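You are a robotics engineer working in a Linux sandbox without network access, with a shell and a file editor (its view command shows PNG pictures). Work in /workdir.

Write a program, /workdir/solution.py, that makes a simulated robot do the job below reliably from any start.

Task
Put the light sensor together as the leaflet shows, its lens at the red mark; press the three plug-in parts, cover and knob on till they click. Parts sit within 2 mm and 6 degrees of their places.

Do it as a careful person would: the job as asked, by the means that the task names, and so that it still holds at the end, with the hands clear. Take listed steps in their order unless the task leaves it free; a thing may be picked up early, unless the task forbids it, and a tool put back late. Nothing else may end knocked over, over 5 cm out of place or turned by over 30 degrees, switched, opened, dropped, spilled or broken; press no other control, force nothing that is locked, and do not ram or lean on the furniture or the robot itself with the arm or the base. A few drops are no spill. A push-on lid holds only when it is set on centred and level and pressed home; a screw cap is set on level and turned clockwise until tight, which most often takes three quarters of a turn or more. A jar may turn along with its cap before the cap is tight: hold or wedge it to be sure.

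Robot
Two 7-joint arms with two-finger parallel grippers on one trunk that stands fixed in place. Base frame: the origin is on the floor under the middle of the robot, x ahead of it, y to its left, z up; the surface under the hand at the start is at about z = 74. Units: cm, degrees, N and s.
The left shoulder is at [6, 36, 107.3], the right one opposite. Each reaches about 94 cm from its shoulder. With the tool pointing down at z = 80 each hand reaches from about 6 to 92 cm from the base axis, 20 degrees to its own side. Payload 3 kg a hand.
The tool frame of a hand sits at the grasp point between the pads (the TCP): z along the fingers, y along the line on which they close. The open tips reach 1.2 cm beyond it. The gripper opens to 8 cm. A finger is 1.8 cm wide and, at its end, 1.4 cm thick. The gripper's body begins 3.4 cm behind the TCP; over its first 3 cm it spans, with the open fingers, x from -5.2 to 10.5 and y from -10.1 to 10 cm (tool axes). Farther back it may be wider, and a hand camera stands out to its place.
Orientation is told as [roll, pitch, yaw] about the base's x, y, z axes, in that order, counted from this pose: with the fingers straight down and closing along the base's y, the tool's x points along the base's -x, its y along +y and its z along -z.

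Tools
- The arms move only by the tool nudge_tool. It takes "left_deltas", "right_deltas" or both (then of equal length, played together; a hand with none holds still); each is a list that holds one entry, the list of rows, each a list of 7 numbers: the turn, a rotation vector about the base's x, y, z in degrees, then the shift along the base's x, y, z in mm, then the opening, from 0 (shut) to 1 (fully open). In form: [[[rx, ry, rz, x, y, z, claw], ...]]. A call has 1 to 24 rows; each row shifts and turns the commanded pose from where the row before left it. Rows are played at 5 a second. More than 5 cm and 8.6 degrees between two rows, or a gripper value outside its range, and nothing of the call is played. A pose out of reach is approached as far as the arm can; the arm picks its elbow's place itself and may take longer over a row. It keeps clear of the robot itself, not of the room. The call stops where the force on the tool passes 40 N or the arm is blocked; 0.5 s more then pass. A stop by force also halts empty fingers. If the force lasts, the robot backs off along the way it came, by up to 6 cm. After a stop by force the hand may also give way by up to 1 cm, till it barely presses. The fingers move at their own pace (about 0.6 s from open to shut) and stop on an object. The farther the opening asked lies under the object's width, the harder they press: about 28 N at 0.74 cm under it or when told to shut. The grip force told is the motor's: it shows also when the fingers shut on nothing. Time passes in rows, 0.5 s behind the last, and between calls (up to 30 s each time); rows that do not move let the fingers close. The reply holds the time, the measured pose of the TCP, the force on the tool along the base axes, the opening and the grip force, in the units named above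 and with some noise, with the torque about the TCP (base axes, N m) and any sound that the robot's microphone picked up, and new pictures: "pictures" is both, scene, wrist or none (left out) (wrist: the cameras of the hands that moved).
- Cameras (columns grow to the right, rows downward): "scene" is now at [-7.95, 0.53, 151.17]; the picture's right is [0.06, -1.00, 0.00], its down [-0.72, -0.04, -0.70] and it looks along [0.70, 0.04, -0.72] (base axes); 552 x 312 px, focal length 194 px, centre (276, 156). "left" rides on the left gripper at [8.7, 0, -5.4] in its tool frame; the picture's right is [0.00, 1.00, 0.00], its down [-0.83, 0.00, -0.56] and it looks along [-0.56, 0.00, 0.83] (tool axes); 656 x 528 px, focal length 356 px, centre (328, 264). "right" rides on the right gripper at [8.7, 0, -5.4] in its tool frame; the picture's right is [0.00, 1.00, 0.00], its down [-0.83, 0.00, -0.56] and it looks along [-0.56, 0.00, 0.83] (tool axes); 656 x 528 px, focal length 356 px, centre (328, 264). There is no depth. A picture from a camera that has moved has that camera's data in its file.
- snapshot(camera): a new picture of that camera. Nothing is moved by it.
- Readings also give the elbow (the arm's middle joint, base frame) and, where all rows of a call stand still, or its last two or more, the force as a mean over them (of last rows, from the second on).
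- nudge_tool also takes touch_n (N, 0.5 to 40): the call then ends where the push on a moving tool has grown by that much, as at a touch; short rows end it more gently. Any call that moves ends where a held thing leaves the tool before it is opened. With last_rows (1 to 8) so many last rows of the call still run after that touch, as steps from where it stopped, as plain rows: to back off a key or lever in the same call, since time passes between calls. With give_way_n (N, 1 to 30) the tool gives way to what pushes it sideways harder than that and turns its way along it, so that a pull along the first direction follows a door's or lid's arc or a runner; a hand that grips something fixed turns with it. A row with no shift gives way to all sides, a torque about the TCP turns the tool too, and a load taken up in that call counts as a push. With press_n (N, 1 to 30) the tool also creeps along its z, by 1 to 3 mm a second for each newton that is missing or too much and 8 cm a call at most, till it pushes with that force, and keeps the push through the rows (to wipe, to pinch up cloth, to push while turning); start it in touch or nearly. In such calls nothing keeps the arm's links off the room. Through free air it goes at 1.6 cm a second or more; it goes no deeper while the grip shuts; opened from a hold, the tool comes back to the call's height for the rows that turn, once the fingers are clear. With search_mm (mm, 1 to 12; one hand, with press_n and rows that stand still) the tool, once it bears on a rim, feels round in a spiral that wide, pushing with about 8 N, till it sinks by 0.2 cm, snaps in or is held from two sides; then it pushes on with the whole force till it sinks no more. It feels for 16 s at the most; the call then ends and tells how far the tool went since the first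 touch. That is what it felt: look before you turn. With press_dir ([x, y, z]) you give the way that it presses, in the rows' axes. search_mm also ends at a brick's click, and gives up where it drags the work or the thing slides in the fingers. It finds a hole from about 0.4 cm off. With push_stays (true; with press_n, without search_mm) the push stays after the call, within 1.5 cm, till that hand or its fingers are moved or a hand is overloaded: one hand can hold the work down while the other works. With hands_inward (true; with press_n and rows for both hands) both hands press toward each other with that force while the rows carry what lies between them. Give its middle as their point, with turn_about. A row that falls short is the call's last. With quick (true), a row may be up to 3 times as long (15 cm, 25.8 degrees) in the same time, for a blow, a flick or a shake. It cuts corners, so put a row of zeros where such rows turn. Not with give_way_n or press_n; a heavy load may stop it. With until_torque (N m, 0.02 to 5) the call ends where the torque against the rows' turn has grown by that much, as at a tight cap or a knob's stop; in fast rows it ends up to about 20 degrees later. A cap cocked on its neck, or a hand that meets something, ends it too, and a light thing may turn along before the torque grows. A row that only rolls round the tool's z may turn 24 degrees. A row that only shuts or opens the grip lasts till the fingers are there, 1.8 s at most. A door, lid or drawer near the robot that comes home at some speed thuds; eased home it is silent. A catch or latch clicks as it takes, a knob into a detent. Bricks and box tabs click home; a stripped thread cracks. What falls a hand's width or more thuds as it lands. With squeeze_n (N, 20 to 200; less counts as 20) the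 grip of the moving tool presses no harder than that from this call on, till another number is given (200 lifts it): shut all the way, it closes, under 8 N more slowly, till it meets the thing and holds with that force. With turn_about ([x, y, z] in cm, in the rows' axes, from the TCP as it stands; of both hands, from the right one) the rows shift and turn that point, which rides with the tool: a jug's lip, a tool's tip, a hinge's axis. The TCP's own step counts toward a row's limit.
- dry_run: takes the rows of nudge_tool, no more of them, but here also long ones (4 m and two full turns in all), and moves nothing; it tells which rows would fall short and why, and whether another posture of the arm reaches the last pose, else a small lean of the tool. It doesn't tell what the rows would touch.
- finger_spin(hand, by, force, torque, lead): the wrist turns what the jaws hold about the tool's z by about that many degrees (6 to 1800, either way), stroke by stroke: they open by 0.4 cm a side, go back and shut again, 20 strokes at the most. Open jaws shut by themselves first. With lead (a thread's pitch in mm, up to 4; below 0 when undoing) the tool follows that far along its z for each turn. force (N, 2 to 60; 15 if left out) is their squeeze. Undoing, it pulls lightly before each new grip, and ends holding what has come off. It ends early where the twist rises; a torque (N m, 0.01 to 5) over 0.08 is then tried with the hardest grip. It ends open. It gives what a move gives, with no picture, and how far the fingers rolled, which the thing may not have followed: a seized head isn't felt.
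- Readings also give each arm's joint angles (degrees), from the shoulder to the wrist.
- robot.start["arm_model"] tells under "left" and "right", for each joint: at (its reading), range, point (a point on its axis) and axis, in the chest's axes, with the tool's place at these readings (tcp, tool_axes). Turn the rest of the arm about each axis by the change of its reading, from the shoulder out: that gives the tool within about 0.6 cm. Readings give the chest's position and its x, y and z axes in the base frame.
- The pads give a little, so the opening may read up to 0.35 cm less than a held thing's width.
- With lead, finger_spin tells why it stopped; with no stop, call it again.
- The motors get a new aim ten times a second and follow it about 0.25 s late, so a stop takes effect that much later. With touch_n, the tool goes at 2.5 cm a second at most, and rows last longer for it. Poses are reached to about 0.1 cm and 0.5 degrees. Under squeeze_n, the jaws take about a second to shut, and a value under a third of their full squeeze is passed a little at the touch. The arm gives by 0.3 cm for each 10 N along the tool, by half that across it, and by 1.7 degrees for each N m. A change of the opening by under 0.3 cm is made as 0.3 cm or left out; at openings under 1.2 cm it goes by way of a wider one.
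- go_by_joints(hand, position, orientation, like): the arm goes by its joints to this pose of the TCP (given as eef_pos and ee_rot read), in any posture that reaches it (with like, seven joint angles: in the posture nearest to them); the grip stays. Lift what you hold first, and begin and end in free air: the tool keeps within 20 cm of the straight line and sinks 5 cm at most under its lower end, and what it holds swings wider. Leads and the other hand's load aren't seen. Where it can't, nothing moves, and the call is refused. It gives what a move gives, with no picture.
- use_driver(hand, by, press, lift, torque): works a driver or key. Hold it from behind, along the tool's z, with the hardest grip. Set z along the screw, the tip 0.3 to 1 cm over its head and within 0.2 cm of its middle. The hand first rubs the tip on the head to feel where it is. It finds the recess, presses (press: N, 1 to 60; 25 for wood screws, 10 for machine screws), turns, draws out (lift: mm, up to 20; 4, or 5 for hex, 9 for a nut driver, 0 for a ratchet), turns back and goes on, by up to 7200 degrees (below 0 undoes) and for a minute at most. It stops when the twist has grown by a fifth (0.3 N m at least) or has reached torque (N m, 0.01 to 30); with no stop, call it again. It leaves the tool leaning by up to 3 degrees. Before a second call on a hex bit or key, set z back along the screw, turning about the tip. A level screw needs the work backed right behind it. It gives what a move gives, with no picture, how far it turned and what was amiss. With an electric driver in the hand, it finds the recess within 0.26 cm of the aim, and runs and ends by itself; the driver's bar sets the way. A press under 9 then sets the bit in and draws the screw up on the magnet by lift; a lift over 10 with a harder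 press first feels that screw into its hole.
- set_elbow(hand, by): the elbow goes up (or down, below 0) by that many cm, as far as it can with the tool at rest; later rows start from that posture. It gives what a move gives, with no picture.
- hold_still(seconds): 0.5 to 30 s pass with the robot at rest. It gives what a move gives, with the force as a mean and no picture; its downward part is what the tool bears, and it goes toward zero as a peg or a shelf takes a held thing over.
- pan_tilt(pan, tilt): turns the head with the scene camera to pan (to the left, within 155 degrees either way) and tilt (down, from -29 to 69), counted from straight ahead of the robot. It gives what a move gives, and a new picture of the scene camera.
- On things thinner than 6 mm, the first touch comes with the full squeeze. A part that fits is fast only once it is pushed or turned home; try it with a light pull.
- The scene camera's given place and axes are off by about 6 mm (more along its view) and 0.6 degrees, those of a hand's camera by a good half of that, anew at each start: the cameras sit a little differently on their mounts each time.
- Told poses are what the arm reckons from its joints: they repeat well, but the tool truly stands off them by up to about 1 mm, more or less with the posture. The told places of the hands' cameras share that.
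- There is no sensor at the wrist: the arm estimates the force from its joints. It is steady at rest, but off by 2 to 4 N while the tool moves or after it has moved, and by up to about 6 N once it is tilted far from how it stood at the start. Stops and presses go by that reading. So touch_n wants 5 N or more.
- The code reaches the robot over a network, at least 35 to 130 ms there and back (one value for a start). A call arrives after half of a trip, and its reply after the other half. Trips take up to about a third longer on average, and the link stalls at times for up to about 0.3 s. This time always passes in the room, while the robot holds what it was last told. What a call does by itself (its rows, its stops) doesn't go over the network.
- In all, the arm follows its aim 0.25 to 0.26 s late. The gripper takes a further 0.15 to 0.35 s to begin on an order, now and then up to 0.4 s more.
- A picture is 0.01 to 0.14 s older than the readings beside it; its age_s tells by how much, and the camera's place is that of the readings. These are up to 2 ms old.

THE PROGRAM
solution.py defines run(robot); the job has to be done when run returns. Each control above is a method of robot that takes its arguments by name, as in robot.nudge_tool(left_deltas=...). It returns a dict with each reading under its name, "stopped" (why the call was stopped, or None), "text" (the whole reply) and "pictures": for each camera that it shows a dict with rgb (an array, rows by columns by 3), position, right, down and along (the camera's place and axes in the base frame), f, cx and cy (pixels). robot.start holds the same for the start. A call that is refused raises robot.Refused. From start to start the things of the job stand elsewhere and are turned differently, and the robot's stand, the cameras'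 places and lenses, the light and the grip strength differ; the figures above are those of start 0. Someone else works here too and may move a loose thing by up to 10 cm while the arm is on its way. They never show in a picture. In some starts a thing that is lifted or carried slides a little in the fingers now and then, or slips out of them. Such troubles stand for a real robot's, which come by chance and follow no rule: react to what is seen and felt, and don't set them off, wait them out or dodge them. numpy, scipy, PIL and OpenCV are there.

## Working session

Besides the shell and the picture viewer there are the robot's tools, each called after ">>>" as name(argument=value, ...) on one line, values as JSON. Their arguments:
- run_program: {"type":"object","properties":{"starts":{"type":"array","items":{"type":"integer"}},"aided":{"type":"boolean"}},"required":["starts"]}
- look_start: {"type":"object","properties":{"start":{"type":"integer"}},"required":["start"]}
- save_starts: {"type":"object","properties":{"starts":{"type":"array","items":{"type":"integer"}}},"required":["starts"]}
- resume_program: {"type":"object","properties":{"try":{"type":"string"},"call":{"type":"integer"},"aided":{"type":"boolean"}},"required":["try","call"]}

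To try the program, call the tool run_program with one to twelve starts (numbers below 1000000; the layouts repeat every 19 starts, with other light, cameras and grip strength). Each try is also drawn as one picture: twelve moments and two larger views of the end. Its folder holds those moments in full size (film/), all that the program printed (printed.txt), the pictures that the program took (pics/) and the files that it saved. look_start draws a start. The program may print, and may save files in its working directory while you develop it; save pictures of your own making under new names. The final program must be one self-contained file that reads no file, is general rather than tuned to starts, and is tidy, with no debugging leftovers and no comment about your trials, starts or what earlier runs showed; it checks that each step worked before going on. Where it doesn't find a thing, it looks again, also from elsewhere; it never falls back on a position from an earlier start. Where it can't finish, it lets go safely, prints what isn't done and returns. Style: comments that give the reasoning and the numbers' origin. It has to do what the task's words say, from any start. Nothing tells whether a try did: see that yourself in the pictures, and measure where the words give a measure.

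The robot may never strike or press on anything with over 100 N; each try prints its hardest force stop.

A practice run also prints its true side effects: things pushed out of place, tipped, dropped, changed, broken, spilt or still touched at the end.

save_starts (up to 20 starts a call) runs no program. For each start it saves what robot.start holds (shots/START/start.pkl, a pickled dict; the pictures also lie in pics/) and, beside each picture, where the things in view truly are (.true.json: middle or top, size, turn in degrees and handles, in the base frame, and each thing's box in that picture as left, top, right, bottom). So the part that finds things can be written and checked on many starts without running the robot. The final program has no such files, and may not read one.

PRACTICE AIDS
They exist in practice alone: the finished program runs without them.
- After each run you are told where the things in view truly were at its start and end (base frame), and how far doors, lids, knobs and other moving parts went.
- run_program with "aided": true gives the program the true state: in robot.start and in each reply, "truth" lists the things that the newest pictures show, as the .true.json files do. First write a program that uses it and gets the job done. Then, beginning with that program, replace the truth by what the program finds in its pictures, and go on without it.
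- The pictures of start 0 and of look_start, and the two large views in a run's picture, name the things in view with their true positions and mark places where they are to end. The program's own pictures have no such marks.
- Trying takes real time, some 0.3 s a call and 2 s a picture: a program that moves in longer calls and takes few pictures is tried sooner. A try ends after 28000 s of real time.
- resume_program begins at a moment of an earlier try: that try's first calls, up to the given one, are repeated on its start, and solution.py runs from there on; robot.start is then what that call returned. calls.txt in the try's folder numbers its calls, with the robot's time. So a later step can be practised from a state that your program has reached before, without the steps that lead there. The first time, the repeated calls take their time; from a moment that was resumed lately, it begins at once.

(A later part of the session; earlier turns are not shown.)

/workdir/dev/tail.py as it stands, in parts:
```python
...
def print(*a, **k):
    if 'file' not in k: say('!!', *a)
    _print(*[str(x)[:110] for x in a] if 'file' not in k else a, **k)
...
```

```bash
cd /workdir && cat src/70_work.py dev/tail.py dev/lib.py dev/mk.sh dev/sub.py
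```

```text
# --------------------------------------------------------------------------
# The work
# --------------------------------------------------------------------------

TOUCH = 6   # N; the force reading is off by up to 4 N while the tool moves
PUSH = 33   # N; push fits need up to 30, and a call stops at 40
CLICKING = (*SOCKETS, "cover", "knob")
# How far above its seat a part first meets what guides it in.
ENTRY = {"board": 0.7, **dict.fromkeys(SOCKETS, 0.6), "lens panel": 3.52, "socket panel": 3.52, "cover": 2.42, "knob": 0.85}
# Where fingertips press a part home (in its own axes), the line they close on, and their opening.
# The fuse is pressed off its middle, clear of the taller trimmer; the cover on both sides of the shaft.
PRESSES = {"board": ((0, 0, 4.2), X, 0), "relay": ((0, 0, 2.3), X, 0), "fuse": ((0, -0.3, 1.9), X, 0), "plug": ((0, 0, 2.1), X, 0),
           "lens panel": ((0, 0, 3.46), Y, 0), "socket panel": ((0, 0, 3.46), Y, 0), "cover": ((0, 0, 2.67), Y, 3.0),
           "knob": ((0, 0, 1.3), X, 0)}


class Assembler(Hands):
    def __init__(self, rig, kit):
        super().__init__(rig, kit)
        self.clicked, self.views, self.resting = set(), [], None

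    # ---- finding

    def find_all(self, views):
        """A part that hides under another is only recognised once that one is known, hence two rounds."""
        loose = [name for name in MAIN_STUFF if name not in self.kit.seated]
        for name in loose:
            if name in self.kit.places and not self.kit.search(name, views).settle(self.kit.places[name]).sure():
                del self.kit.places[name]
        for name in loose + loose:
            if name not in self.kit.places:
                self.kit.find(name, views)

    def examine(self, name):
        """Close pictures of a part, wherever it is now."""
        if name not in self.kit.places:
            self.find_all(self.survey(self.look))
        if name not in self.kit.places:
            raise Trouble(f"the {name} isn't seen")
        self.views = self.close_ups(name, 4 if name in EARLY else 3)
        if not self.kit.refit(name, self.views):
            self.kit.find(name, self.views)
            raise Trouble(f"the {name} isn't where it was")

    def check_hold(self):
        """Measures how the part sits in the fingers now; gives the picture."""
        name, hand, grasp = self.kit.held
        view = self.look(hand)
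        # The pads give, so the opening may read up to 0.35 cm under the width.
        grasp = self.kit.measure_hold(name, grasp, [view]) if abs(self.rig.opening(hand) - grasp["width"] + 0.15) < 0.3 else None
        if grasp is None:
            self.let_go_of_unknown(hand)
            raise Trouble(f"the {name} isn't in the {hand} hand as it was taken")
        self.kit.held = Held(name, hand, grasp)
        return view

    def let_go_of_unknown(self, hand):
        if self.rig.opening(hand) > 0.05:
            self.put_down()
        self.kit.held = None

    # ---- picking up, handing over, putting down

    def pick(self, name, hand, grasp):
        self.take_turn(hand)
        self.rig.asked[hand] = grasp["width"] + 2 * grasp["gap"] + 2
        self.travel(hand, backed(self.kit.places[name] @ grasp["tool"], 3.5))
        view = self.look(hand)
        before, search = self.kit.places[name], self.kit.search(name, [view])
        fit = search.settle(before, firmness(0.1, 3), (3, 2, 1, 0.7))
        if not fit.likely() or np.linalg.norm(apply(fit.place - before, SHAPES[name].middle)) > 0.2:
            raise Trouble(f"the {name} has moved")
        search = self.kit.search(name, self.views + [view])
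        place = self.kit.places[name] = self.kit.rested(name, search, search.settle(before, firmness(0.1, 3), (1, 0.7)).place)
        self.rig.grip(hand, grasp["width"] + 2 * grasp["gap"])
        self.slide_onto(hand, name, place, grasp)
        self.close_on(hand, name, place, grasp)
        self.resting = self.kit.places.pop(name)
        lift = Room(self.kit, self.kit.obstacles()).hand_lift(self.tool(hand)[None], grasp["width"], self.load(hand))[0]
        self.line(hand, shifted(self.tool(hand), Z * np.clip(lift + CLEARANCE, 2, 5)), 0.5)
        self.check_hold()

    def slide_onto(self, hand, name, place, grasp):
        """Lines the open fingers up just short of the part and feels forward to the grasp."""
        goal = place @ grasp["tool"]
        clear = TIP + 0.3 - apply(inverse(grasp["tool"]), SHAPES[name].corners)[:, 2].min()
        self.exactly(hand, backed(goal, min(clear, 3.5)))
        ahead = goal[:3, 2] * ((goal - self.tool(hand))[:3, 3] @ goal[:3, 2])
        left = self.rig.probe(hand, ahead, TOUCH, 0.15)
        if left > 0.2:
            self.line(hand, backed(goal, 3.5), 1)
            raise Trouble(f"the fingers met something {left:.1f} cm short of the {name}")

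    def close_on(self, hand, name, place, grasp):
        grasp = grasp.copy()
        grasp["tool"] = inverse(place) @ self.tool(hand)
        self.rig.grip(hand, 0)
        if abs(self.rig.opening(hand) - grasp["width"] + 0.15) > 0.3:
            self.let_go(hand, grasp)
            raise Trouble(f"the fingers didn't close on the {name} as planned")
        self.kit.held = Held(name, hand, grasp)

    def let_go(self, hand, grasp):
        """Opens no wider than there is room for, and draws the fingers back along themselves."""
        self.rig.grip(hand, max(grasp["width"], self.rig.opening(hand)) + 2 * grasp["gap"])
        self.line(hand, backed(self.tool(hand), 3.5), 0.7)

    def hand_over(self, route):
        name, giver, give = self.kit.held
        taker, take = other_hand(giver), route.final.copy()
        give["gap"] = take["gap"] = HANDOVER_GAP
        self.travel(giver, route.meeting @ give["tool"])
        self.check_hold()
        give, place = self.kit.held.grasp, self.tool(giver) @ inverse(self.kit.held.grasp["tool"])
        if fingers_apart(np.array([give]), np.array([take]), SWEEP_SKIN)[0] < 0.04:
            raise Trouble(f"the {name} has slid")
        # The taker comes in from its own side and judges the part by pictures of its own, a few cm apart.
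        stage = backed(place @ take["tool"], 6)
        self.rig.asked[taker] = take["width"] + 3
        self.travel(taker, shifted(stage, 14 * side_of(taker)))
        try:
            views = []
            for tool in (stage @ pose(3 * Y), stage @ pose(-3 * Y), stage @ pose(3.5 * Z)):
                self.line(taker, tool, 2)
                views.append(self.look(taker))
            fit = self.kit.search(name, views).settle(place, firmness(0.15, 2.5), (4, 3, 2, 1.5, 1, 0.7, 0.7))
            if not fit.likely():
                raise Trouble(f"the {taker} hand doesn't see the {name}")
            self.rig.grip(taker, take["width"] + 2 * take["gap"])
            self.slide_onto(taker, name, fit.place, take)
            self.close_on(taker, name, fit.place, take)
        except Trouble:
            self.withdraw(taker)
            raise
        self.resting = None
        self.let_go(giver, give)
        self.withdraw(giver)
        self.check_hold()

    def withdraw(self, hand):
        """Away from the other hand, and to rest."""
        back = backed(self.tool(hand), 3)
        self.rig.move(hand, [self.told(hand, back), self.told(hand, shifted(back, 14 * side_of(hand)))])
        self.park(hand)

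    def free_spot(self, name, near):
        """Flat ground with room all round, on the near side of the kit."""
        relief = Room(self.kit, self.kit.obstacles(name)).coarse
        flat = cv2.morphologyEx(relief.heights, cv2.MORPH_GRADIENT, np.ones((3, 3), np.uint8)) < 0.05
        room = cv2.distanceTransform(flat.astype(np.uint8), cv2.DIST_L2, 5) * relief.cell
        spots = np.stack([*(np.indices(room.shape) * relief.cell + relief.corner[:, None, None]), relief.heights], -1)
        x, y, z = np.moveaxis(spots - self.kit.tray[:3, 3], -1, 0)
        worth = np.minimum(room, SHAPES[name].radius + 3) - 0.03 * np.linalg.norm(spots - near, axis=-1)
        worth[(x < -18) | (x > 2) | (np.abs(y) > 20) | (z > 0.1)] = -np.inf
        return spots[np.unravel_index(worth.argmax(), worth.shape)]

    def put_down(self):
        """Sets the held part on a free spot: as it lay before, or else with the fingers straight down."""
        name, hand, grasp = self.kit.held
        now = self.tool(hand)
        spot = self.free_spot(name, now[:3, 3])
        axes = DOWN if self.resting is None else self.resting[:3, :3] @ grasp["tool"][:3, :3]
        middle = apply(inverse(grasp["tool"]), SHAPES[name].middle)
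        tools = np.array([pose(spot, turn(Z, yaw) @ axes) @ pose(-middle) for yaw in range(0, 360, 30)])
        tools[:, 2, 3] += Room(self.kit, self.kit.obstacles()).hand_lift(tools, grasp["width"], self.load(hand))
        goal = tools[self.planner.postures(hand, tools, self.rig.joints(hand))[1].argmin()]
        self.travel(hand, shifted(goal, CLEARANCE * Z))
        self.rig.probe(hand, -(CLEARANCE + 1) * Z, TOUCH, 0.15)
        self.kit.places[name], self.kit.held = self.tool(hand) @ inverse(grasp["tool"]), None
        grasp["gap"] = 0.6
        self.let_go(hand, grasp)

    # ---- seating

    def aim(self, final, height):
        """The tool's pose that has the held part so high above its seat."""
        name, _, grasp = self.kit.held
        return self.kit.seat(name) @ pose(height * Z, TWINS[name][final["twin"]]) @ grasp["tool"]

    def height(self):
        name, hand, grasp = self.kit.held
        return (inverse(self.kit.seat(name)) @ self.tool(hand) @ inverse(grasp["tool"]))[2, 3]

    def insert(self, final):
        name, hand, _ = self.kit.held
        entry, short = ENTRY[name], final["short"]
        self.travel(hand, self.aim(final, max(entry, 3) + 1))
        self.check_hold()
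        for attempt in range(3):
            self.exactly(hand, self.aim(final, entry + 0.3))
            self.check_hold()
            self.exactly(hand, self.aim(final, entry + 0.2))
            self.rig.probe(hand, -Z * (self.height() - short + 0.1 * (short == 0)), TOUCH + 2)
            if self.height() > entry - 0.2 and attempt:
                self.rig.play(hand, np.zeros((2, 6)), press_n=8, press_dir=[0, 0, -1], search_mm=3)
                self.rig.probe(hand, 0.1 * Z, TOUCH)
            if self.height() < entry - 0.2:
                break
        else:
            self.line(hand, self.aim(final, entry + 1), 0.5)
            raise Trouble(f"the {name} doesn't go in")
        if name in CLICKING and short == 0:
            self.push(hand, name, self.height())
        grasp = self.kit.held.grasp.copy()
        grasp["gap"] = final["gap"]
        self.kit.places[name], self.kit.held = self.kit.seat(name) @ pose(axes=TWINS[name][final["twin"]]), None
        self.let_go(hand, grasp)

    def push(self, hand, name, way):
        """The arm gives 0.045 cm for each N, so the aim lies that much beyond the seat."""
        clicks = self.rig.clicks
        self.rig.probe(hand, -Z * (way + 0.045 * PUSH + 0.5), PUSH)
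        if self.rig.clicks > clicks:
            self.clicked.add(name)

    def press_home(self, name):
        spot, closing, opening = PRESSES[name]
        seat, high = self.kit.seat(name), max(self.kit.miss(name)[1], 0)
        tools = backed(np.array([seat @ pose(spot, tool_axes(-Z, s * closing)) for s in SIGNS]), TIP + high + 0.5)
        costs = np.array([self.planner.postures(hand, tools, self.rig.joints(hand))[1] for hand in HANDS])
        k, way = np.unravel_index(costs.argmin(), costs.shape)
        hand, tool = HANDS[k], tools[way]
        self.take_turn(hand)
        self.rig.asked[hand] = opening
        self.travel(hand, shifted(tool, 2 * Z))
        self.look(hand)
        self.exactly(hand, tool)
        if name in CLICKING:
            self.push(hand, name, high + 0.5)
        else:
            self.rig.probe(hand, -Z * (high + 1.5), 2 * TOUCH)
        self.line(hand, shifted(tool, 2 * Z), 1)

    # ---- deciding

    def plan(self, name, place, without=()):
        """The best route for a part that lies at `place`, and the best way just to take it up; either may be None."""
        bodies = self.kit.obstacles(name, *without)
        grasps = self.planner.picks(name, place, bodies)
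        holds = {hand: self.planner.with_arm(hand, grasps, place @ grasps["tool"]) for hand in HANDS}
        takes = [Route(found["cost"].min(), hand, found[found["cost"].argmin()]) for hand, found in holds.items() if len(found)]
        return self.planner.route(name, holds, bodies), min(takes, key=lambda take: take.cost, default=None)

    def fetch(self, name):
        """Takes the part up; where that goes badly from where it lies, moves it to a free spot first."""
        place = self.kit.places[name]
        route, take = self.plan(name, place)
        if route and (route.cost < take.cost + 3.2 or name in self.moved):
            self.pick(name, route.hand, route.grasp)
        elif take:
            self.pick(name, take.hand, take.grasp)
            self.put_down()
            self.moved.add(name)
        else:
            raise Trouble(f"the {name} can't be taken from where it lies")

    def carry_on(self):
        name, hand, grasp = self.kit.held
        grasps = np.array([grasp])
        grasps["cost"] = np.minimum(grip_cost(name, grasps)[0], 4)
        route = self.planner.route(name, {hand: grasps}, self.kit.obstacles())
        if route is None:
            self.put_down()
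        elif route.meeting is None:
            self.insert(route.final)
        else:
            self.hand_over(route)

    def step(self, name):
        """Does the next thing toward seating a part; tells whether it is seated."""
        if self.kit.held:
            self.carry_on()
            return False
        self.examine(name)
        aside, high, angle = self.kit.miss(name)
        home = aside < 0.15 and high < 0.12 and angle < 4
        if home and (name not in CLICKING or name in self.clicked or name in self.pressed):
            self.kit.seated.append(name)
        elif aside < 0.25 and high < ENTRY[name] - 0.1 and angle < 8:
            self.press_home(name)
            self.pressed.add(name)
        else:
            self.fetch(name)
        return name in self.kit.seated

    def install(self, name):
        self.moved, self.pressed = set(), set()
        for _ in range(20):
            try:
                if self.step(name):
                    return True
            except Trouble as trouble:
                print(f"{name}: {trouble}")
                with contextlib.suppress(Trouble):
                    if self.kit.held:
                        self.check_hold()
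        return False


def run(robot):
    rig = Rig(robot)
    score, tray = find_tray([View(robot.start, source) for source in robot.start["pictures"]])
    kit = Kit(tray)
    work = Assembler(rig, kit)
    views = work.survey(lambda hand: View(rig.picture(hand), hand))
    kit.calibrate(views)
    work.find_all(views)
    for name in SEATS:
        if not work.install(name):
            print("Not done:", name)
            break
    for hand in HANDS:
        work.park(hand)


# ---- development logging
import pickle, time, traceback
np.set_printoptions(precision=2, suppress=True, linewidth=200)
LOG = open('log.txt', 'w'); DBG = dict(rig=None, n=0, pics=0, kit=None, t0=time.process_time()); SHOTS = []
def say(*a):
    print(f"{DBG['n']:3d}", *a, file=LOG, flush=True)
def tw(T): return np.r_[T[:3, 3], Rotation.from_matrix(T[:3, :3]).as_rotvec(degrees=True)]
def wrap(cls, name, before=None, after=None):
    f = getattr(cls, name)
    def g(self, *a, **k):
        if before: before(self, *a, **k)
        r = f(self, *a, **k)
        if after: after(self, r, *a, **k)
        return r
    setattr(cls, name, g)
def _call(self, r, control, **k):
    DBG['n'] += 1; DBG['rig'] = self; n = self.now
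    snd = [l for l in n['text'].split('\n') if 'sound' in l.lower() or 'click' in l or 'thud' in l or 'short' in l]
    if snd or control != 'nudge_tool' or (r and 'as much as was asked' not in r): say('  CALL', control, (r or '')[:150], str(snd)[:200])
wrap(Rig, 'call', after=_call)
wrap(Rig, 'probe', before=lambda s, h, sh, f, step=0: DBG.update(p0=s.tool(h)), after=lambda s, r, h, sh, f, step=0: say(f'  probe {h} {np.linalg.norm(sh):.2f} F{f} left {r:.2f} drift', np.cross((s.tool(h) - DBG['p0'])[:3, 3], unit(sh)), 'stop' if s.now['stopped'] else '', s.now[h + '_force']))
wrap(Rig, 'grip', after=lambda s, r, h, o: say(f'  grip {h} {o:.2f} -> {s.opening(h)} {s.now[h + "_grip_force"]}N') if o == 0 else None)
def _see(self, v, reading, hand):
    DBG['pics'] += 1; v.number = DBG['n']
    SHOTS.append(dict(n=DBG['n'], hand=hand, jpg=cv2.imencode('.jpg', reading['pictures'][hand]['rgb'][..., ::-1], [1, 95])[1], pic={k: x for k, x in reading['pictures'][hand].items() if k != 'rgb'},
                      reading={k: x for k, x in reading.items() if k not in ('pictures', 'text')}, mount=v.mount, slack=v.slack, white=v.white, places=dict(self.places), seated=list(self.seated),
                      held=self.held and (self.held.name, self.held.hand, self.held.grasp.copy()), tray=self.tray, base=self.base, leaflet=self.leaflet))
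wrap(Kit, 'see', after=_see)
def _settle(self, r, *a, **k): DBG['fit'] = r
wrap(Search, 'settle', after=_settle)
def _alikes(self, r, *a): DBG['alikes'] = ' '.join(f'{f.colour:.2f}/{f.outline:.2f}/{f.merit() / r[0].merit():.2f}' for f in r[:2])
wrap(Search, 'look_alikes', after=_alikes)
def fs(): f = DBG['fit']; return f'fit {f.gain:.1f}/{f.colour:.2f}/{f.outline:.2f}'
def where(kit, name): return f"{apply(kit.places[name], SHAPES[name].middle)} t{tilts(kit.places[name] @ pose(axes=DOWN)):.0f}" if name in kit.places else None
wrap(Kit, 'find', after=lambda s, r, name, views: say('find', name, where(s, name), DBG.pop('alikes', '')))
wrap(Kit, 'refit', after=lambda s, r, name, views: say('refit', name, r, where(s, name), DBG.pop('alikes', ''), np.array(s.miss(name)) if s.miss(name)[0] < 1 else ''))
def _hold(self, r, name, grasp, views, *a):
    say('  hold', name, fs(), None if r is None else tw(inverse(squared(grasp)) @ r['tool']), None if r is None else f"c{grip_cost(name, np.array([r]))[0][0]:.2f}")
    if r is not None and SHOTS: SHOTS[-1]['held'] = (name, views[-1].source, r.copy())
wrap(Kit, 'measure_hold', after=_hold)
wrap(Kit, 'calibrate', after=lambda s, r, v: (say('cal', tw(s.tray), tw(inverse(s.tray) @ s.base), tw(s.leaflet)), DBG.update(kit=s)))
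def gd(name, g): return f"{'xyz'[np.abs(g['clamp'][:3, 1]).argmax()]}{g['width']:.1f} c{grip_cost(name, np.array([g]))[0][0]:.2f} g{g['gap']:.2f} s{g['short']:.2f}"
wrap(Planner, 'route', after=lambda s, r, name, *a, **k: say('route', name, r and (f"{r.cost:.2f} {r.hand} {gd(name, r.grasp)} > {gd(name, r.final)} t{tilts(r.final['tool']):.0f}" + ('' if r.meeting is None else ' H'))))
for _m in ('pick', 'hand_over', 'insert', 'put_down', 'press_home', 'survey', 'change_posture', 'install'):
    wrap(Assembler, _m, before=lambda s, *a, _m=_m, **k: say(_m.upper(), *[x for x in a if isinstance(x, str)]))
_print = print
def print(*a, **k):
    if 'file' not in k: say('!!', *a)
    _print(*[str(x)[:110] for x in a] if 'file' not in k else a, **k)
_run = run
def run(robot):
    try:
        _run(robot)
    except Exception:
        say(traceback.format_exc()); raise
    finally:
        say('END pics', DBG['pics'], 'cpu', round(time.process_time() - DBG['t0']))
        pickle.dump(SHOTS, open('shots.pkl', 'wb'))
import sys,glob,time,pickle,os; sys.path.insert(0,'/workdir/dev')
for f in sorted(glob.glob('/workdir/src/*.py')): exec(compile(open(f).read(),f,'exec'))
from data import *
from sheet import sheet
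np.set_printoptions(precision=3,suppress=True,linewidth=200)
def mkview(p):
    v=View({**p['reading'],'pictures':{p['cam']:p}},p['cam']); v.tag=p['tag']; v.raw=p['rgb']; v.reading=p['reading']
    return v
def truth(log):
    t={}
    for p in log:
        for x in p['reading'].get('truth',[]): t[x['name']]=x
    return t
def overlay(v,bodies,centre=None,w=656,h=528,k=1,blinds=None,gamma=.7,rad=1.):
    u=v.centre if centre is None else v.project(np.array([centre]))[0]; M=np.array([[-k,0,k*u[0]+w/2],[0,-k,k*u[1]+h/2]])
    im=cv2.warpAffine(v.raw,M,(w,h),flags=cv2.INTER_CUBIC)[...,::-1]; im=(255*(im/255.)**gamma).astype('u1')
    if blinds is None: blinds=np.full(v.size[::-1],1e4)
    for sh,T in bodies:
        P,_,o=v.edges(sh,T,blinds)
        for p,s in zip(v.pixels(P)@M[:,:2].T+M[:,2],o): cv2.circle(im,tuple((p*8).astype(int)),int(8*rad),(255,0,255) if s else (0,255,255),-1,cv2.LINE_AA,3)
    return im
def scene(s):
    log=load(s); vs=[mkview(p) for p in log[3:]]; c=pickle.load(open('/workdir/dev/cal.pkl','rb'))[s]
    for v,(m,k) in zip(vs,c['cams']): v.mount,v.slack=m,k
    return log,vs,c['T'],c['B']
TN={'cover':'sensor cover','board':'circuit board','lens panel':'lens panel','relay':'relay','plug':'terminal plug','fuse':'blade fuse','socket panel':'socket panel','knob':'trimmer knob'}
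def vs_truth(name,P,t):
    m=apply(P,SHAPES[name].middle); tilt=np.degrees(np.arccos(np.clip(P[2,2],-1,1)))
    return m-t['centre'],tilt-t.get('tilt',0)
PAL=np.array([dict(tray=(170,200,215),table=(255,200,120),grey=(150,150,150),metal=(190,170,190),white=(255,255,255),dark=(0,0,0),slate=(70,70,70),hole=(60,0,60),red=(0,0,255),orange=(0,130,255),yellow=(0,220,220),green=(0,220,0),board=(0,100,0),blue=(200,0,0))[k] for k in STUFFS[:-1]],'u1')
def classmap(v):
    E=EVIDENCE.copy(); E[STUFFS.index('hole')]=-2; return PAL[E.argmax(0)][v.cells][...,::-1]
#!/bin/bash
cat /workdir/src/*.py "$@" > /workdir/solution.py
def sub(p,*pairs):
    p='/workdir/src/'+p if '/' not in p else p
    s=open(p).read()
    for a,b in pairs:
        assert s.count(a)==1,(p,s.count(a),a); s=s.replace(a,b)
    open(p,'w').write(s)
```

```bash
cd /workdir && ls runs | tail -30; cat runs/009_start1/log.txt | head -170
```

```text
002_start0
003_start0
004_start0
005_start20
005_start22
006_start19
006_start21
006_start23
006_start24
006_start25
006_start26
006_start27
006_start28
006_start29
007_start30
007_start31
007_start32
007_start33
007_start34
007_start35
007_start36
007_start37
008_start0
009_start1
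  0 SURVEY
 19 cal [69.   -0.91 74.85  0.03 -0.08  0.11] [ 0.   -0.    0.01  0.03  0.01 -0.  ] [88.44  2.54 74.07  0.03  0.    0.61]
 19 find board [73.49 11.61 77.77] t0 0.64/0.70/1.00 0.43/0.48/0.56
 19 find cover None 0.34/0.29/1.00 0.25/0.29/0.70
 19 find lens panel [66.47 16.11 75.37] t90 0.64/0.82/1.00 0.61/0.75/0.98
 19 find relay [67.99  7.3  75.58] t90 0.59/0.83/1.00 0.54/0.59/0.75
 19 find plug [63.84  9.57 75.37] t90 0.65/0.82/1.00 0.37/0.61/0.48
 19 find fuse [ 76.75 -20.63  75.1 ] t91 0.79/0.80/1.00 0.40/0.65/0.44
 19 find socket panel [77.55  8.95 75.82] t139 0.71/0.75/1.00 0.66/0.79/1.00
 19 find knob [69.83 -9.42 75.5 ] t0 0.50/0.87/1.00 -0.31/0.86/-0.60
 19 find cover None 0.34/0.29/1.00 0.25/0.29/0.70
 19 INSTALL board
 27 refit board True [73.49 11.61 77.77] t0 0.67/0.67/1.00 0.44/0.44/0.55 
 27 route board 0.25 left x1.4 c0.10 g0.50 s0.00 > x1.4 c0.10 g0.35 s0.00 t0
 27 PICK board left
 38   probe left 3.54 F6 left -0.10 drift [0.03 0.06 0.  ]  [-0.4, 1.3, -1.0]
 39   grip left 0.00 -> 1.36 30.5N
 41   hold board fit 10.8/0.65/0.63 [0.01 0.   0.04 0.25 0.25 0.13] c0.09
 41 route board None
 41 PUT_DOWN
 43   probe left 2.20 F6 left 1.02 drift [ 0.01  0.04 -0.  ] stop [-0.5, 0.5, -0.5]
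 52 refit board True [ 65.29 -16.14  76.95] t0 0.70/0.73/1.00 0.46/0.52/0.52 
 52 route board 0.26 right x1.4 c0.10 g0.50 s0.00 > x1.4 c0.10 g0.35 s0.00 t0
 52 PICK board right
 58   probe right 3.51 F6 left -0.12 drift [ 0.02 -0.02  0.  ]  [0.5, -0.5, -0.3]
 59   grip right 0.00 -> 1.36 29.7N
 61   hold board fit 8.4/0.53/0.64 [0.01 0.01 0.01 0.16 0.47 0.05] c0.09
 61 route board None
 61 PUT_DOWN
 63   probe right 2.20 F6 left 1.03 drift [ 0.01 -0.01  0.  ] stop [-0.8, -0.9, -0.5]
 71 refit board True [ 65.25 -16.42  76.95] t0 0.69/0.72/1.00 0.46/0.52/0.53 
 71 route board 0.26 right x1.4 c0.10 g0.50 s0.00 > x1.4 c0.10 g0.35 s0.00 t0
 71 PICK board right
 82   probe right 3.46 F6 left 0.08 drift [-0.    0.06 -0.  ]  [0.2, 0.8, -0.1]
 83   grip right 0.00 -> 1.34 30.1N
 85   hold board fit 9.2/0.58/0.65 [ 0.03  0.01  0.02 -0.2   0.31  0.02] c0.10
 85 route board 0.25 right x1.4 c0.10 g0.50 s0.00 > x1.4 c0.10 g0.35 s0.00 t0
 85 INSERT
 87   hold board fit 8.6/0.48/0.27 [ 0.    0.01 -0.   -0.31 -0.18 -0.01] c0.10
 95   hold board fit 9.5/0.55/0.20 [-0.01  0.    0.   -0.04  0.01  0.23] c0.10
 97   probe right 0.98 F8 left 0.15 drift [-0.03 -0.05  0.  ]  [-0.1, -0.6, 2.2]
105 refit board True [69.   -0.89 77.75] t0 0.65/0.62/1.00 0.38/0.34/0.42 [0.02 0.05 0.29]
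105 INSTALL relay
113 refit relay True [68.    7.3  75.58] t90 0.71/0.86/1.00 0.57/0.56/0.61 
113 route relay 1.69 left y2.0 c0.23 g0.50 s0.08 > x1.5 c0.27 g0.35 s0.00 t0 H
113 PICK relay left
124   probe left 1.55 F6 left -0.03 drift [ 0.02 -0.01  0.  ]  [1.4, 1.0, -2.5]
125   grip left 0.00 -> 1.94 29.8N
127   hold relay fit 1.7/0.47/0.81 [ 0.03  0.    0.03  0.37 -0.01 -0.13] c0.20
127 route relay 1.65 left y2.0 c0.20 g0.50 s0.08 > x1.5 c0.27 g0.35 s0.00 t0 H
127 HAND_OVER
129   hold relay fit 0.1/0.04/0.30 None None
129 PUT_DOWN
131   probe left 2.20 F6 left 0.98 drift [-0.    0.02  0.  ] stop [0.1, 0.7, 0.7]
133 !! relay: the relay isn't in the left hand as it was taken
139 refit relay True [52.9  -0.07 74.76] t90 0.68/0.78/1.00 0.37/0.50/0.41 
139 route relay 1.74 left y2.0 c0.23 g0.50 s0.09 > x1.5 c0.19 g0.35 s0.00 t15 H
139 PICK relay left
150   probe left 1.53 F6 left 0.02 drift [ 0.04  0.01 -0.01]  [-1.1, 0.2, 0.1]
151   grip left 0.00 -> 1.94 30.1N
153   hold relay fit 1.6/0.46/0.68 [ 0.01 -0.    0.04 -0.06  0.01  0.06] c0.23
153 route relay 1.63 left y2.0 c0.23 g0.50 s0.09 > x1.5 c0.27 g0.35 s0.00 t0 H
153 HAND_OVER
155   hold relay fit 0.3/0.08/0.35 None None
155 PUT_DOWN
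157   probe left 2.20 F6 left 0.93 drift [ 0.03  0.   -0.  ] stop [-0.3, 0.3, 0.2]
159 !! relay: the relay isn't in the left hand as it was taken
165 refit relay True [53.07 -0.08 74.77] t90 0.69/0.75/1.00 0.39/0.48/0.44 
165 route relay 1.73 left y2.0 c0.23 g0.50 s0.09 > x1.5 c0.19 g0.35 s0.00 t15 H
165 PICK relay left
174   probe left 1.53 F6 left 0.06 drift [ 0.03  0.05 -0.01]  [0.5, 0.0, -0.5]
175   grip left 0.00 -> 1.94 30.1N
177   hold relay fit 2.1/0.59/0.71 [-0.06  0.01  0.03  0.1   0.43  0.07] c0.23
177 route relay 1.67 left y2.0 c0.23 g0.50 s0.09 > x1.5 c0.27 g0.35 s0.00 t0 H
177 HAND_OVER
179   hold relay fit -0.4/-0.11/0.34 [-0.03  0.01  0.02  0.09 -0.19  0.12] c0.22
195   probe right 0.87 F6 left -0.04 drift [-0.04  0.    0.02]  [-0.3, 0.3, -0.1]
196   grip right 0.00 -> 1.42 29.7N
201   hold relay fit 2.0/0.62/0.44 [ 0.08  0.01  0.01  0.01 -2.29  0.02] c0.24
201 route relay 0.40 right x1.5 c0.24 g0.35 s0.00 > x1.5 c0.24 g0.35 s0.00 t2
201 INSERT
203   hold relay fit 3.1/0.76/0.78 [ 0.02  0.01  0.01  0.14 -0.68  0.04] c0.24
211   hold relay fit 1.3/0.47/0.71 [ 0.    0.01  0.    0.11 -0.08  0.07] c0.24
219   probe right 0.88 F8 left 0.24 drift [-0.03  0.08  0.  ]  [-3.3, -1.1, 3.5]
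220   probe right 2.13 F33 left 1.53 drift [-0.07  0.02  0.  ] stop [-2.3, -0.3, 3.1]
229 refit relay True [69.    1.56 76.98] t1 0.88/0.78/1.00 0.71/0.30/0.55 [0.03 0.07 0.76]
229 PRESS_HOME relay
241   probe right 2.55 F33 left 2.06 drift [-0.02  0.12  0.  ] stop [-0.4, -1.1, 3.1]
249 refit relay True [68.98  1.57 76.98] t1 0.89/0.80/1.00 0.71/0.29/0.53 [0.03 0.07 0.75]
249 INSTALL fuse
257 refit fuse True [ 76.75 -20.63  75.1 ] t90 0.88/0.70/1.00 0.44/0.49/0.37 
257 route fuse 4.15 right x1.9 c1.89 g0.50 s0.08 > x1.9 c0.57 g0.35 s0.00 t15 H
257 PICK fuse right
265   probe right 0.79 F6 left 0.01 drift [-0.01 -0.   -0.  ]  [0.9, -0.6, -0.5]
266   grip right 0.00 -> 1.79 29.5N
268   hold fuse fit 1.8/0.70/0.86 [-0.03  0.01 -0.01  0.07  0.22  0.04] c0.71
268 PUT_DOWN
270   probe right 2.20 F6 left 0.97 drift [-0.04  0.02  0.  ] stop [-1.0, -0.2, -0.1]
278 refit fuse True [ 68.   -20.41  75.09] t90 0.85/0.66/1.00 0.40/0.48/0.36 
278 route fuse 4.13 right x1.9 c1.85 g0.50 s0.07 > x1.9 c0.57 g0.35 s0.00 t15 H
278 PICK fuse right
289   probe right 0.82 F6 left -0.03 drift [-0.01 -0.   -0.  ]  [0.2, -0.7, 0.8]
290   grip right 0.00 -> 1.79 30.0N
292   hold fuse fit 1.2/0.55/0.87 [ 0.02  0.01  0.06 -0.8  -0.04  0.76] c1.93
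292 route fuse 4.25 right x1.9 c1.93 g0.50 s0.07 > x1.9 c0.57 g0.35 s0.00 t15 H
292 HAND_OVER
294   hold fuse fit 1.2/0.57/0.79 [ 0.11  0.02  0.13 -0.74 -5.06  1.7 ] cinf
310   probe left 1.11 F6 left 0.01 drift [-0.09 -0.    0.01]  [-0.6, 0.2, 1.7]
311   grip left 0.00 -> 1.82 30.3N
316   hold fuse fit 1.7/0.71/0.66 [ 0.02  0.    0.03 -0.1  -0.12  0.04] c0.56
316 route fuse 0.79 left x1.9 c0.56 g0.35 s0.00 > x1.9 c0.56 g0.35 s0.00 t15
316 INSERT
317   CALL nudge_tool  ['left hand out of reach, approached as far as the arm can: row 14 (row 14: the arm is stretched; short by 0.5 cm and 5.0 degrees)']
318   CALL nudge_tool  ['left hand out of reach, approached as far as the arm can: row 1 (row 1: the arm is stretched; short by 0.5 cm and 6.0 degrees)']
318 CHANGE_POSTURE left
320   CALL go_by_joints  []
322   hold fuse fit 1.4/0.58/0.69 [ 0.    0.    0.   -0.07 -0.58  0.05] c0.55
330   hold fuse fit 0.8/0.59/0.89 [ 0.03  0.   -0.   -0.02 -1.23  0.  ] c0.55
338   probe left 0.89 F8 left 0.29 drift [ 0.05  0.   -0.  ]  [1.5, 1.7, 3.8]
339   probe left 2.18 F33 left 1.56 drift [ 0.18  0.13 -0.  ]  [-11.3, 5.3, 31.4]
349 refit fuse True [69.05 -2.49 76.78] t0 0.63/0.64/1.00 0.33/0.40/0.43 [0.07 0.06 0.72]
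349 PRESS_HOME fuse
361   probe left 2.55 F33 left 2.15 drift [ 0.09  0.11 -0.  ] stop [-1.0, 1.4, 1.6]
370 refit fuse True [68.99 -2.47 76.78] t0 0.63/0.64/1.00 0.34/0.35/0.44 [0.02 0.06 0.39]
370 INSTALL plug
378 refit plug True [63.81  9.59 75.38] t90 0.80/0.80/1.00 0.39/0.60/0.42 
378 route plug 2.06 right x2.0 c0.42 g0.50 s0.34 > x2.0 c0.30 g0.35 s0.00 t15 H
378 PICK plug right
391   probe right 1.62 F6 left -0.04 drift [ 0.04 -0.03  0.01]  [0.8, 2.3, 0.8]
392   grip right 0.00 -> 1.95 29.8N
394   hold plug fit 2.7/0.70/0.77 [ 0.01  0.01  0.02  0.   -0.32  0.18] c0.41
394 route plug 1.99 right x2.0 c0.41 g0.50 s0.34 > x2.0 c0.40 g0.35 s0.00 t15 H
394 HAND_OVER
396   hold plug fit 2.7/0.69/0.65 [ 0.02  0.01 -0.    0.11 -0.9   0.08] c0.42
412   probe left 0.99 F6 left -0.03 drift [-0.07  0.01  0.02]  [-1.8, -0.8, -0.5]
413   grip left 0.00 -> 1.95 29.8N
418   hold plug fit 2.7/0.65/0.80 [-0.01 -0.    0.05  0.11 -1.96 -0.13] c0.34
418 route plug 0.59 left x2.0 c0.34 g0.35 s0.00 > x2.0 c0.34 g0.35 s0.00 t17
418 INSERT
420   hold plug fit 3.2/0.76/0.75 [-0.03  0.   -0.    0.18  0.9  -0.13] c0.34
428   hold plug fit 1.2/0.77/0.75 [-0.    0.    0.01  0.11  0.01 -0.07] c0.34
436   probe left 0.94 F8 left 0.29 drift [-0.01  0.    0.  ]  [-0.7, 0.5, 5.2]
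437   probe left 2.17 F33 left 1.56 drift [ 0.16  0.1  -0.  ]  [-6.5, 4.4, 30.7]
446   CALL nudge_tool  ['right hand out of reach, approached as far as the arm can: row 22 (row 22: joint 3, 7 at its end (1 is at the shoulder); short by 0.1 cm and 6.0 degrees)']
446 CHANGE_POSTURE right
448   CALL go_by_joints  []
449   CALL nudge_tool  ['right hand out of reach, approached as far as the arm can: row 16 (row 16: joint 1 at its end (1 is at the shoulder); short by 1.8 cm and 0.0 degrees)']
449 CHANGE_POSTURE right
450   CALL nudge_tool  ['right hand out of reach, approached as far as the arm can: row 3 (row 3: joint 1 at its end (1 is at the shoulder); short by 1.8 cm and 0.0 degrees)']
451   CALL go_by_joints  []
451 !! plug: the right hand didn't get there
452   CALL nudge_tool  ['right hand out of reach, approached as far as the arm can: row 16 (row 16: joint 1 at its end (1 is at the shoulder); short by 1.8 cm and 0.0 degrees)']
452 CHANGE_POSTURE right
453   CALL nudge_tool  ['right hand out of reach, approached as far as the arm can: row 3 (row 3: joint 1 at its end (1 is at the shoulder); short by 1.8 cm and 0.0 degrees)']
454   CALL go_by_joints  []
455   CALL nudge_tool  ['right hand out of reach, approached as far as the arm can: row 16 (row 16: joint 1 at its end (1 is at the shoulder); short by 1.9 cm and 0.0 degrees)']
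455 CHANGE_POSTURE right
456   CALL nudge_tool  ['right hand out of reach, approached as far as the arm can: row 3 (row 3: joint 1 at its end (1 is at the shoulder); short by 1.8 cm and 0.0 degrees)']
457   CALL go_by_joints  []
457 !! plug: the right hand didn't get there
458   CALL nudge_tool  ['right hand out of reach, approached as far as the arm can: row 16 (row 16: joint 1 at its end (1 is at the shoulder); short by 1.8 cm and 0.0 degrees)']
458 CHANGE_POSTURE right
459   CALL nudge_tool  ['right hand out of reach, approached as far as the arm can: row 3 (row 3: joint 1 at its end (1 is at the shoulder); short by 1.8 cm and 0.0 degrees)']
460   CALL go_by_joints  []
461   CALL nudge_tool  ['right hand out of reach, approached as far as the arm can: row 16 (row 16: joint 1 at its end (1 is at the shoulder); short by 1.8 cm and 0.0 degrees)']
461 CHANGE_POSTURE right
462   CALL nudge_tool  ['right hand out of reach, approached as far as the arm can: row 3 (row 3: joint 1 at its end (1 is at the shoulder); short by 1.8 cm and 0.0 degrees)']
463   CALL go_by_joints  []
463 !! plug: the right hand didn't get there
464   CALL nudge_tool  ['right hand out of reach, approached as far as the arm can: row 16 (row 16: joint 1 at its end (1 is at the shoulder); short by 1.8 cm and 0.0 degrees)']
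```

```bash
cd /workdir && ls runs/009_start1; head -c 1500 runs/009_start1/calls.txt; grep -n -i "click\|sound\|heard" runs/009_start1/calls.txt | head; cat start0/pics/000_scene.json | head -40
```

```text
calls.txt
film
film.png
log.txt
pics
printed.txt
shots.pkl
solution.py
1 2.5 s nudge_tool
2 6.1 s nudge_tool
3 7.1 s nudge_tool
4 10.7 s nudge_tool
5 11.8 s nudge_tool
6 15.5 s nudge_tool
7 16.5 s nudge_tool
8 20.5 s nudge_tool
9 21.5 s nudge_tool
10 27.0 s nudge_tool
11 28.5 s nudge_tool
12 32.6 s nudge_tool
13 33.6 s nudge_tool
14 37.2 s nudge_tool
15 38.3 s nudge_tool
16 42.0 s nudge_tool
17 43.1 s nudge_tool
18 47.0 s nudge_tool
19 48.1 s nudge_tool
20 83.3 s nudge_tool
21 84.7 s nudge_tool
22 89.5 s nudge_tool
23 90.6 s nudge_tool
24 94.7 s nudge_tool
25 95.8 s nudge_tool
26 101.6 s nudge_tool
27 102.6 s nudge_tool
28 109.5 s nudge_tool
29 110.5 s nudge_tool
30 112.9 s nudge_tool
31 113.8 s nudge_tool
32 114.6 s nudge_tool
33 115.5 s nudge_tool
34 116.3 s nudge_tool
35 117.2 s nudge_tool
36 118.0 s nudge_tool
37 118.9 s nudge_tool
38 124.3 s nudge_tool
39 126.2 s nudge_tool
40 128.2 s nudge_tool
41 129.3 s nudge_tool
42 133.5 s nudge_tool
43 136.1 s nudge_tool
44 137.9 s nudge_tool
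45 139.6 s nudge_tool
46 144.9 s nudge_tool
47 148.8 s nudge_tool
48 149.9 s nudge_tool
49 155.4 s nudge_tool
50 156.4 s nudge_tool
51 161.4 s nudge_tool
52 162.5 s nudge_tool
53 170.6 s nudge_tool
54 171.6 s nudge_tool
55 174.0 s nudge_tool
56 174.8 s nudge_tool
57 175.7 s nudge_tool
58 181.3 s nudge_tool
59 183.3 s nudge_tool
60 184.8 s nudge_tool
61 185.8 s nudge_tool
62 187.9 s nudge_tool
63 190.5 s nudge_tool
64 192.3 s nudge_tool
65 194.0 s nudge_tool
66 199.4 s nudge_tool
67 200.4 s nudge_tool
68 205.9 s nudge_tool
69 207.0 s nudge_tool
70 212.1 s nudge_to{"position": [-7.95, 0.53, 151.17], "right": [0.0617, -0.9981, 0.0], "down": [-0.7161, -0.0443, -0.6966], "along": [0.6953, 0.043, -0.7174], "f": 193.5, "cx": 276.0, "cy": 156.0, "age_s": 0.072}
```

```bash
cd /workdir && cat > solution.py <<'EOF'
import numpy as np
def run(robot):
    r = robot.start
    print(list(r.keys()))
    print(r['right_eef_pos'], r['right_force'])
    for i in range(12):
        r = robot.nudge_tool(right_deltas=[[[0,0,0,0,0,-1.5,0],[0,0,0,0,0,0,0],[0,0,0,0,0,0,0]]])
        print(i, r['right_eef_pos'], r['right_force'], r['stopped'], [k for k in r if k not in robot.start])
        open('text.txt','a').write(r['text']+'\n\n')
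EOF
```

```text
(no output)
```

>>> resume_program(try="009_start1", call=219)

```text
start 1: the program ran to its end; ended at 533 s after 12 calls; force stops 0; side effects: eye relay is still touched; picture: runs/010_start1/film.png
truly, at the start (base frame, cm): lens panel middle [66.5, 16.0, 75.2], turned 148.0 degrees; socket panel middle [77.6, 8.8, 75.7], turned 161.0 degrees; circuit board middle [73.5, 11.5, 77.7], turned -90.0 degrees; relay middle [68.0, 7.2, 75.5], turned 0.0 degrees; blade fuse middle [76.7, -20.7, 75.1], turned -38.0 degrees; terminal plug middle [63.9, 9.5, 75.3], turned -25.0 degrees; sensor cover middle [78.1, -3.4, 76.1], turned -96.0 degrees; trimmer knob middle [69.8, -9.5, 75.4], turned -12.0 degrees; grey t-shirt middle [65.7, 46.7, 78.4], its own corners (two of the hem, then the upper outer ends) [[66.6, 37.3, 74.4], [63.8, 47.8, 74.2], [78.6, 38.7, 75.2], [59.7, 39.8, 74.1]], the middle of its top edge [68.9, 57.8, 74.4], 12% lying open; yellow cloth middle [61.6, -47.9, 75.7], its own corners [[71.7, -45.4, 74.8], [69.6, -53.4, 74.1], [56.4, -51.5, 74.1], [56.7, -37.9, 74.1]], 29% lying open; sensor base middle [69.0, -1.0, 76.7], turned -90.0 degrees; sensor kit board middle [69.0, -1.0, 75.1], turned -90.0 degrees
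truly, at the end (base frame, cm): lens panel middle [66.5, 16.0, 75.2], turned -176.0 degrees; socket panel middle [77.6, 8.9, 75.7], turned 161.0 degrees; circuit board middle [69.1, -0.9, 77.7], turned -90.0 degrees; relay middle [69.1, 1.6, 76.9], turned 90.0 degrees; terminal plug middle [63.9, 9.5, 75.3], turned -24.0 degrees; sensor cover middle [78.1, -3.4, 76.1], turned -96.0 degrees; trimmer knob middle [69.8, -9.5, 75.4], turned -12.0 degrees; sensor base middle [69.1, -0.9, 76.7], turned -90.0 degrees; sensor kit board middle [69.0, -1.0, 75.1], turned -90.0 degrees; sensor leaflet middle [97.2, 2.8, 87.3], turned -92.0 degrees; grey t-shirt middle [65.7, 46.7, 78.4], its own corners (two of the hem, then the upper outer ends) [[66.6, 37.3, 74.4], [63.8, 47.8, 74.2], [78.6, 38.7, 75.2], [59.7, 39.8, 74.1]], the middle of its top edge [68.9, 57.8, 74.4], 12% lying open
['stopped', 'text', 't', 'left_eef_pos', 'left_ee_rot', 'left_force', 'left_moment', 'left_grip_width', 'left_grip_force', 'left_joint angles', 'left_elbow', 'right_eef_pos', 'right_ee_rot', 'right_force', 'right_moment', 'right_grip_width', 'right_grip_force', 'right_joint angles', 'right_elbow', "right joints allow a turn about the tool's z of", 'chest position', 'chest axes', 'head pan, tilt', 'pictures', 'arm_model']
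[69.04, 1.48, 78.87] [-3.3, -1.1, 3.5]
0 [69.05, 1.49, 78.87] [-4.7, -2.3, 7.5] None ['left_mean force', 'right_mean force']
1 [69.06, 1.49, 78.86] [-5.4, -2.7, 9.3] None ['left_mean force', 'right_mean force']
2 [69.07, 1.49, 78.85] [-7.2, -3.5, 13.0] None ['left_mean force', 'right_mean force']
3 [69.07, 1.49, 78.85] [-5.8, -3.7, 14.0] None ['left_mean force', 'right_mean force']
4 [69.05, 1.53, 78.74] [-5.5, -2.7, 15.9] None ['left_mean force', 'right_mean force', 'heard']
5 [69.08, 1.55, 78.74] [-5.0, -1.5, 17.1] None ['left_mean force', 'right_mean force']
6 [69.1, 1.57, 78.73] [-7.1, -2.6, 21.0] None ['left_mean force', 'right_mean force']
7 [69.14, 1.58, 78.71] [-8.1, -3.8, 22.9] None ['left_mean force', 'right_mean force']
8 [69.14, 1.59, 78.71] [-8.9, -4.4, 25.1] None ['left_mean force', 'right_mean force']
9 [69.14, 1.59, 78.7] [-8.0, -4.2, 27.9] None ['left_mean force', 'right_mean force']
10 [69.14, 1.59, 78.65] [-7.5, -4.5, 28.5] None ['left_mean force', 'right_mean force']
11 [69.11, 1.62, 78.25] [-5.1, -2.4, 24.5] None ['left_mean force', 'right_mean force']
```

```bash
cd /workdir && awk 'BEGIN{RS="";ORS="\n\n"} NR==5' runs/010_start1/text.txt; cat runs/009_start1/printed.txt | head -20
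```

```text
t: 523.4
left_eef_pos: [42.03, 31.96, 104.07]
left_ee_rot: [0.3, 0.1, 0.3]
left_force: [-0.1, 1.0, 0.4]
left_mean force: [0.09, 0.93, 0.48]
left_moment: [-0.04, 0.29, 0.27]
left_grip_width: 2.72
left_grip_force: 0.0
left_joint angles: [-59.7, -60.9, 57.8, 149.7, 48.6, 79.3, -33.6]
left_elbow: [-0.81, 10.5, 126.49]
right_eef_pos: [69.05, 1.53, 78.74]
right_ee_rot: [-0.6, -3.2, 89.6]
right_force: [-5.5, -2.7, 15.9]
right_mean force: [-6.07, -3.38, 16.2]
right_moment: [-0.24, -0.4, 0.09]
right_grip_width: 1.42
right_grip_force: 30.0
right_joint angles: [-0.3, 64.4, 42.8, 77.4, -45.5, 53.7, -38.3]
right_elbow: [37.2, -30.59, 115.51]
right joints allow a turn about the tool's z of: [200.0, -170.0]
chest position: [-0.04, 0.0, 107.31]
chest axes: [[1.0, 0.0, 0.0004], [0.0, 1.0, 0.0001], [-0.0004, -0.0001, 1.0]]
head pan, tilt: [4.7, 44.1]
heard: snap

relay: the relay isn't in the left hand as it was taken
relay: the relay isn't in the left hand as it was taken
plug: the right hand didn't get there
plug: the right hand didn't get there
plug: the right hand didn't get there
plug: the right hand didn't get there
plug: the right hand didn't get there
plug: the right hand didn't get there
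plug: the right hand didn't get there
plug: the right hand didn't get there
plug: the right hand didn't get there
plug: the right hand didn't get there
plug: the right hand didn't get there
plug: the right hand didn't get there
plug: the right hand didn't get there
plug: the right hand didn't get there
plug: the right hand didn't get there
plug: the right hand didn't get there
plug: the right hand didn't get there
Not done: plug
```

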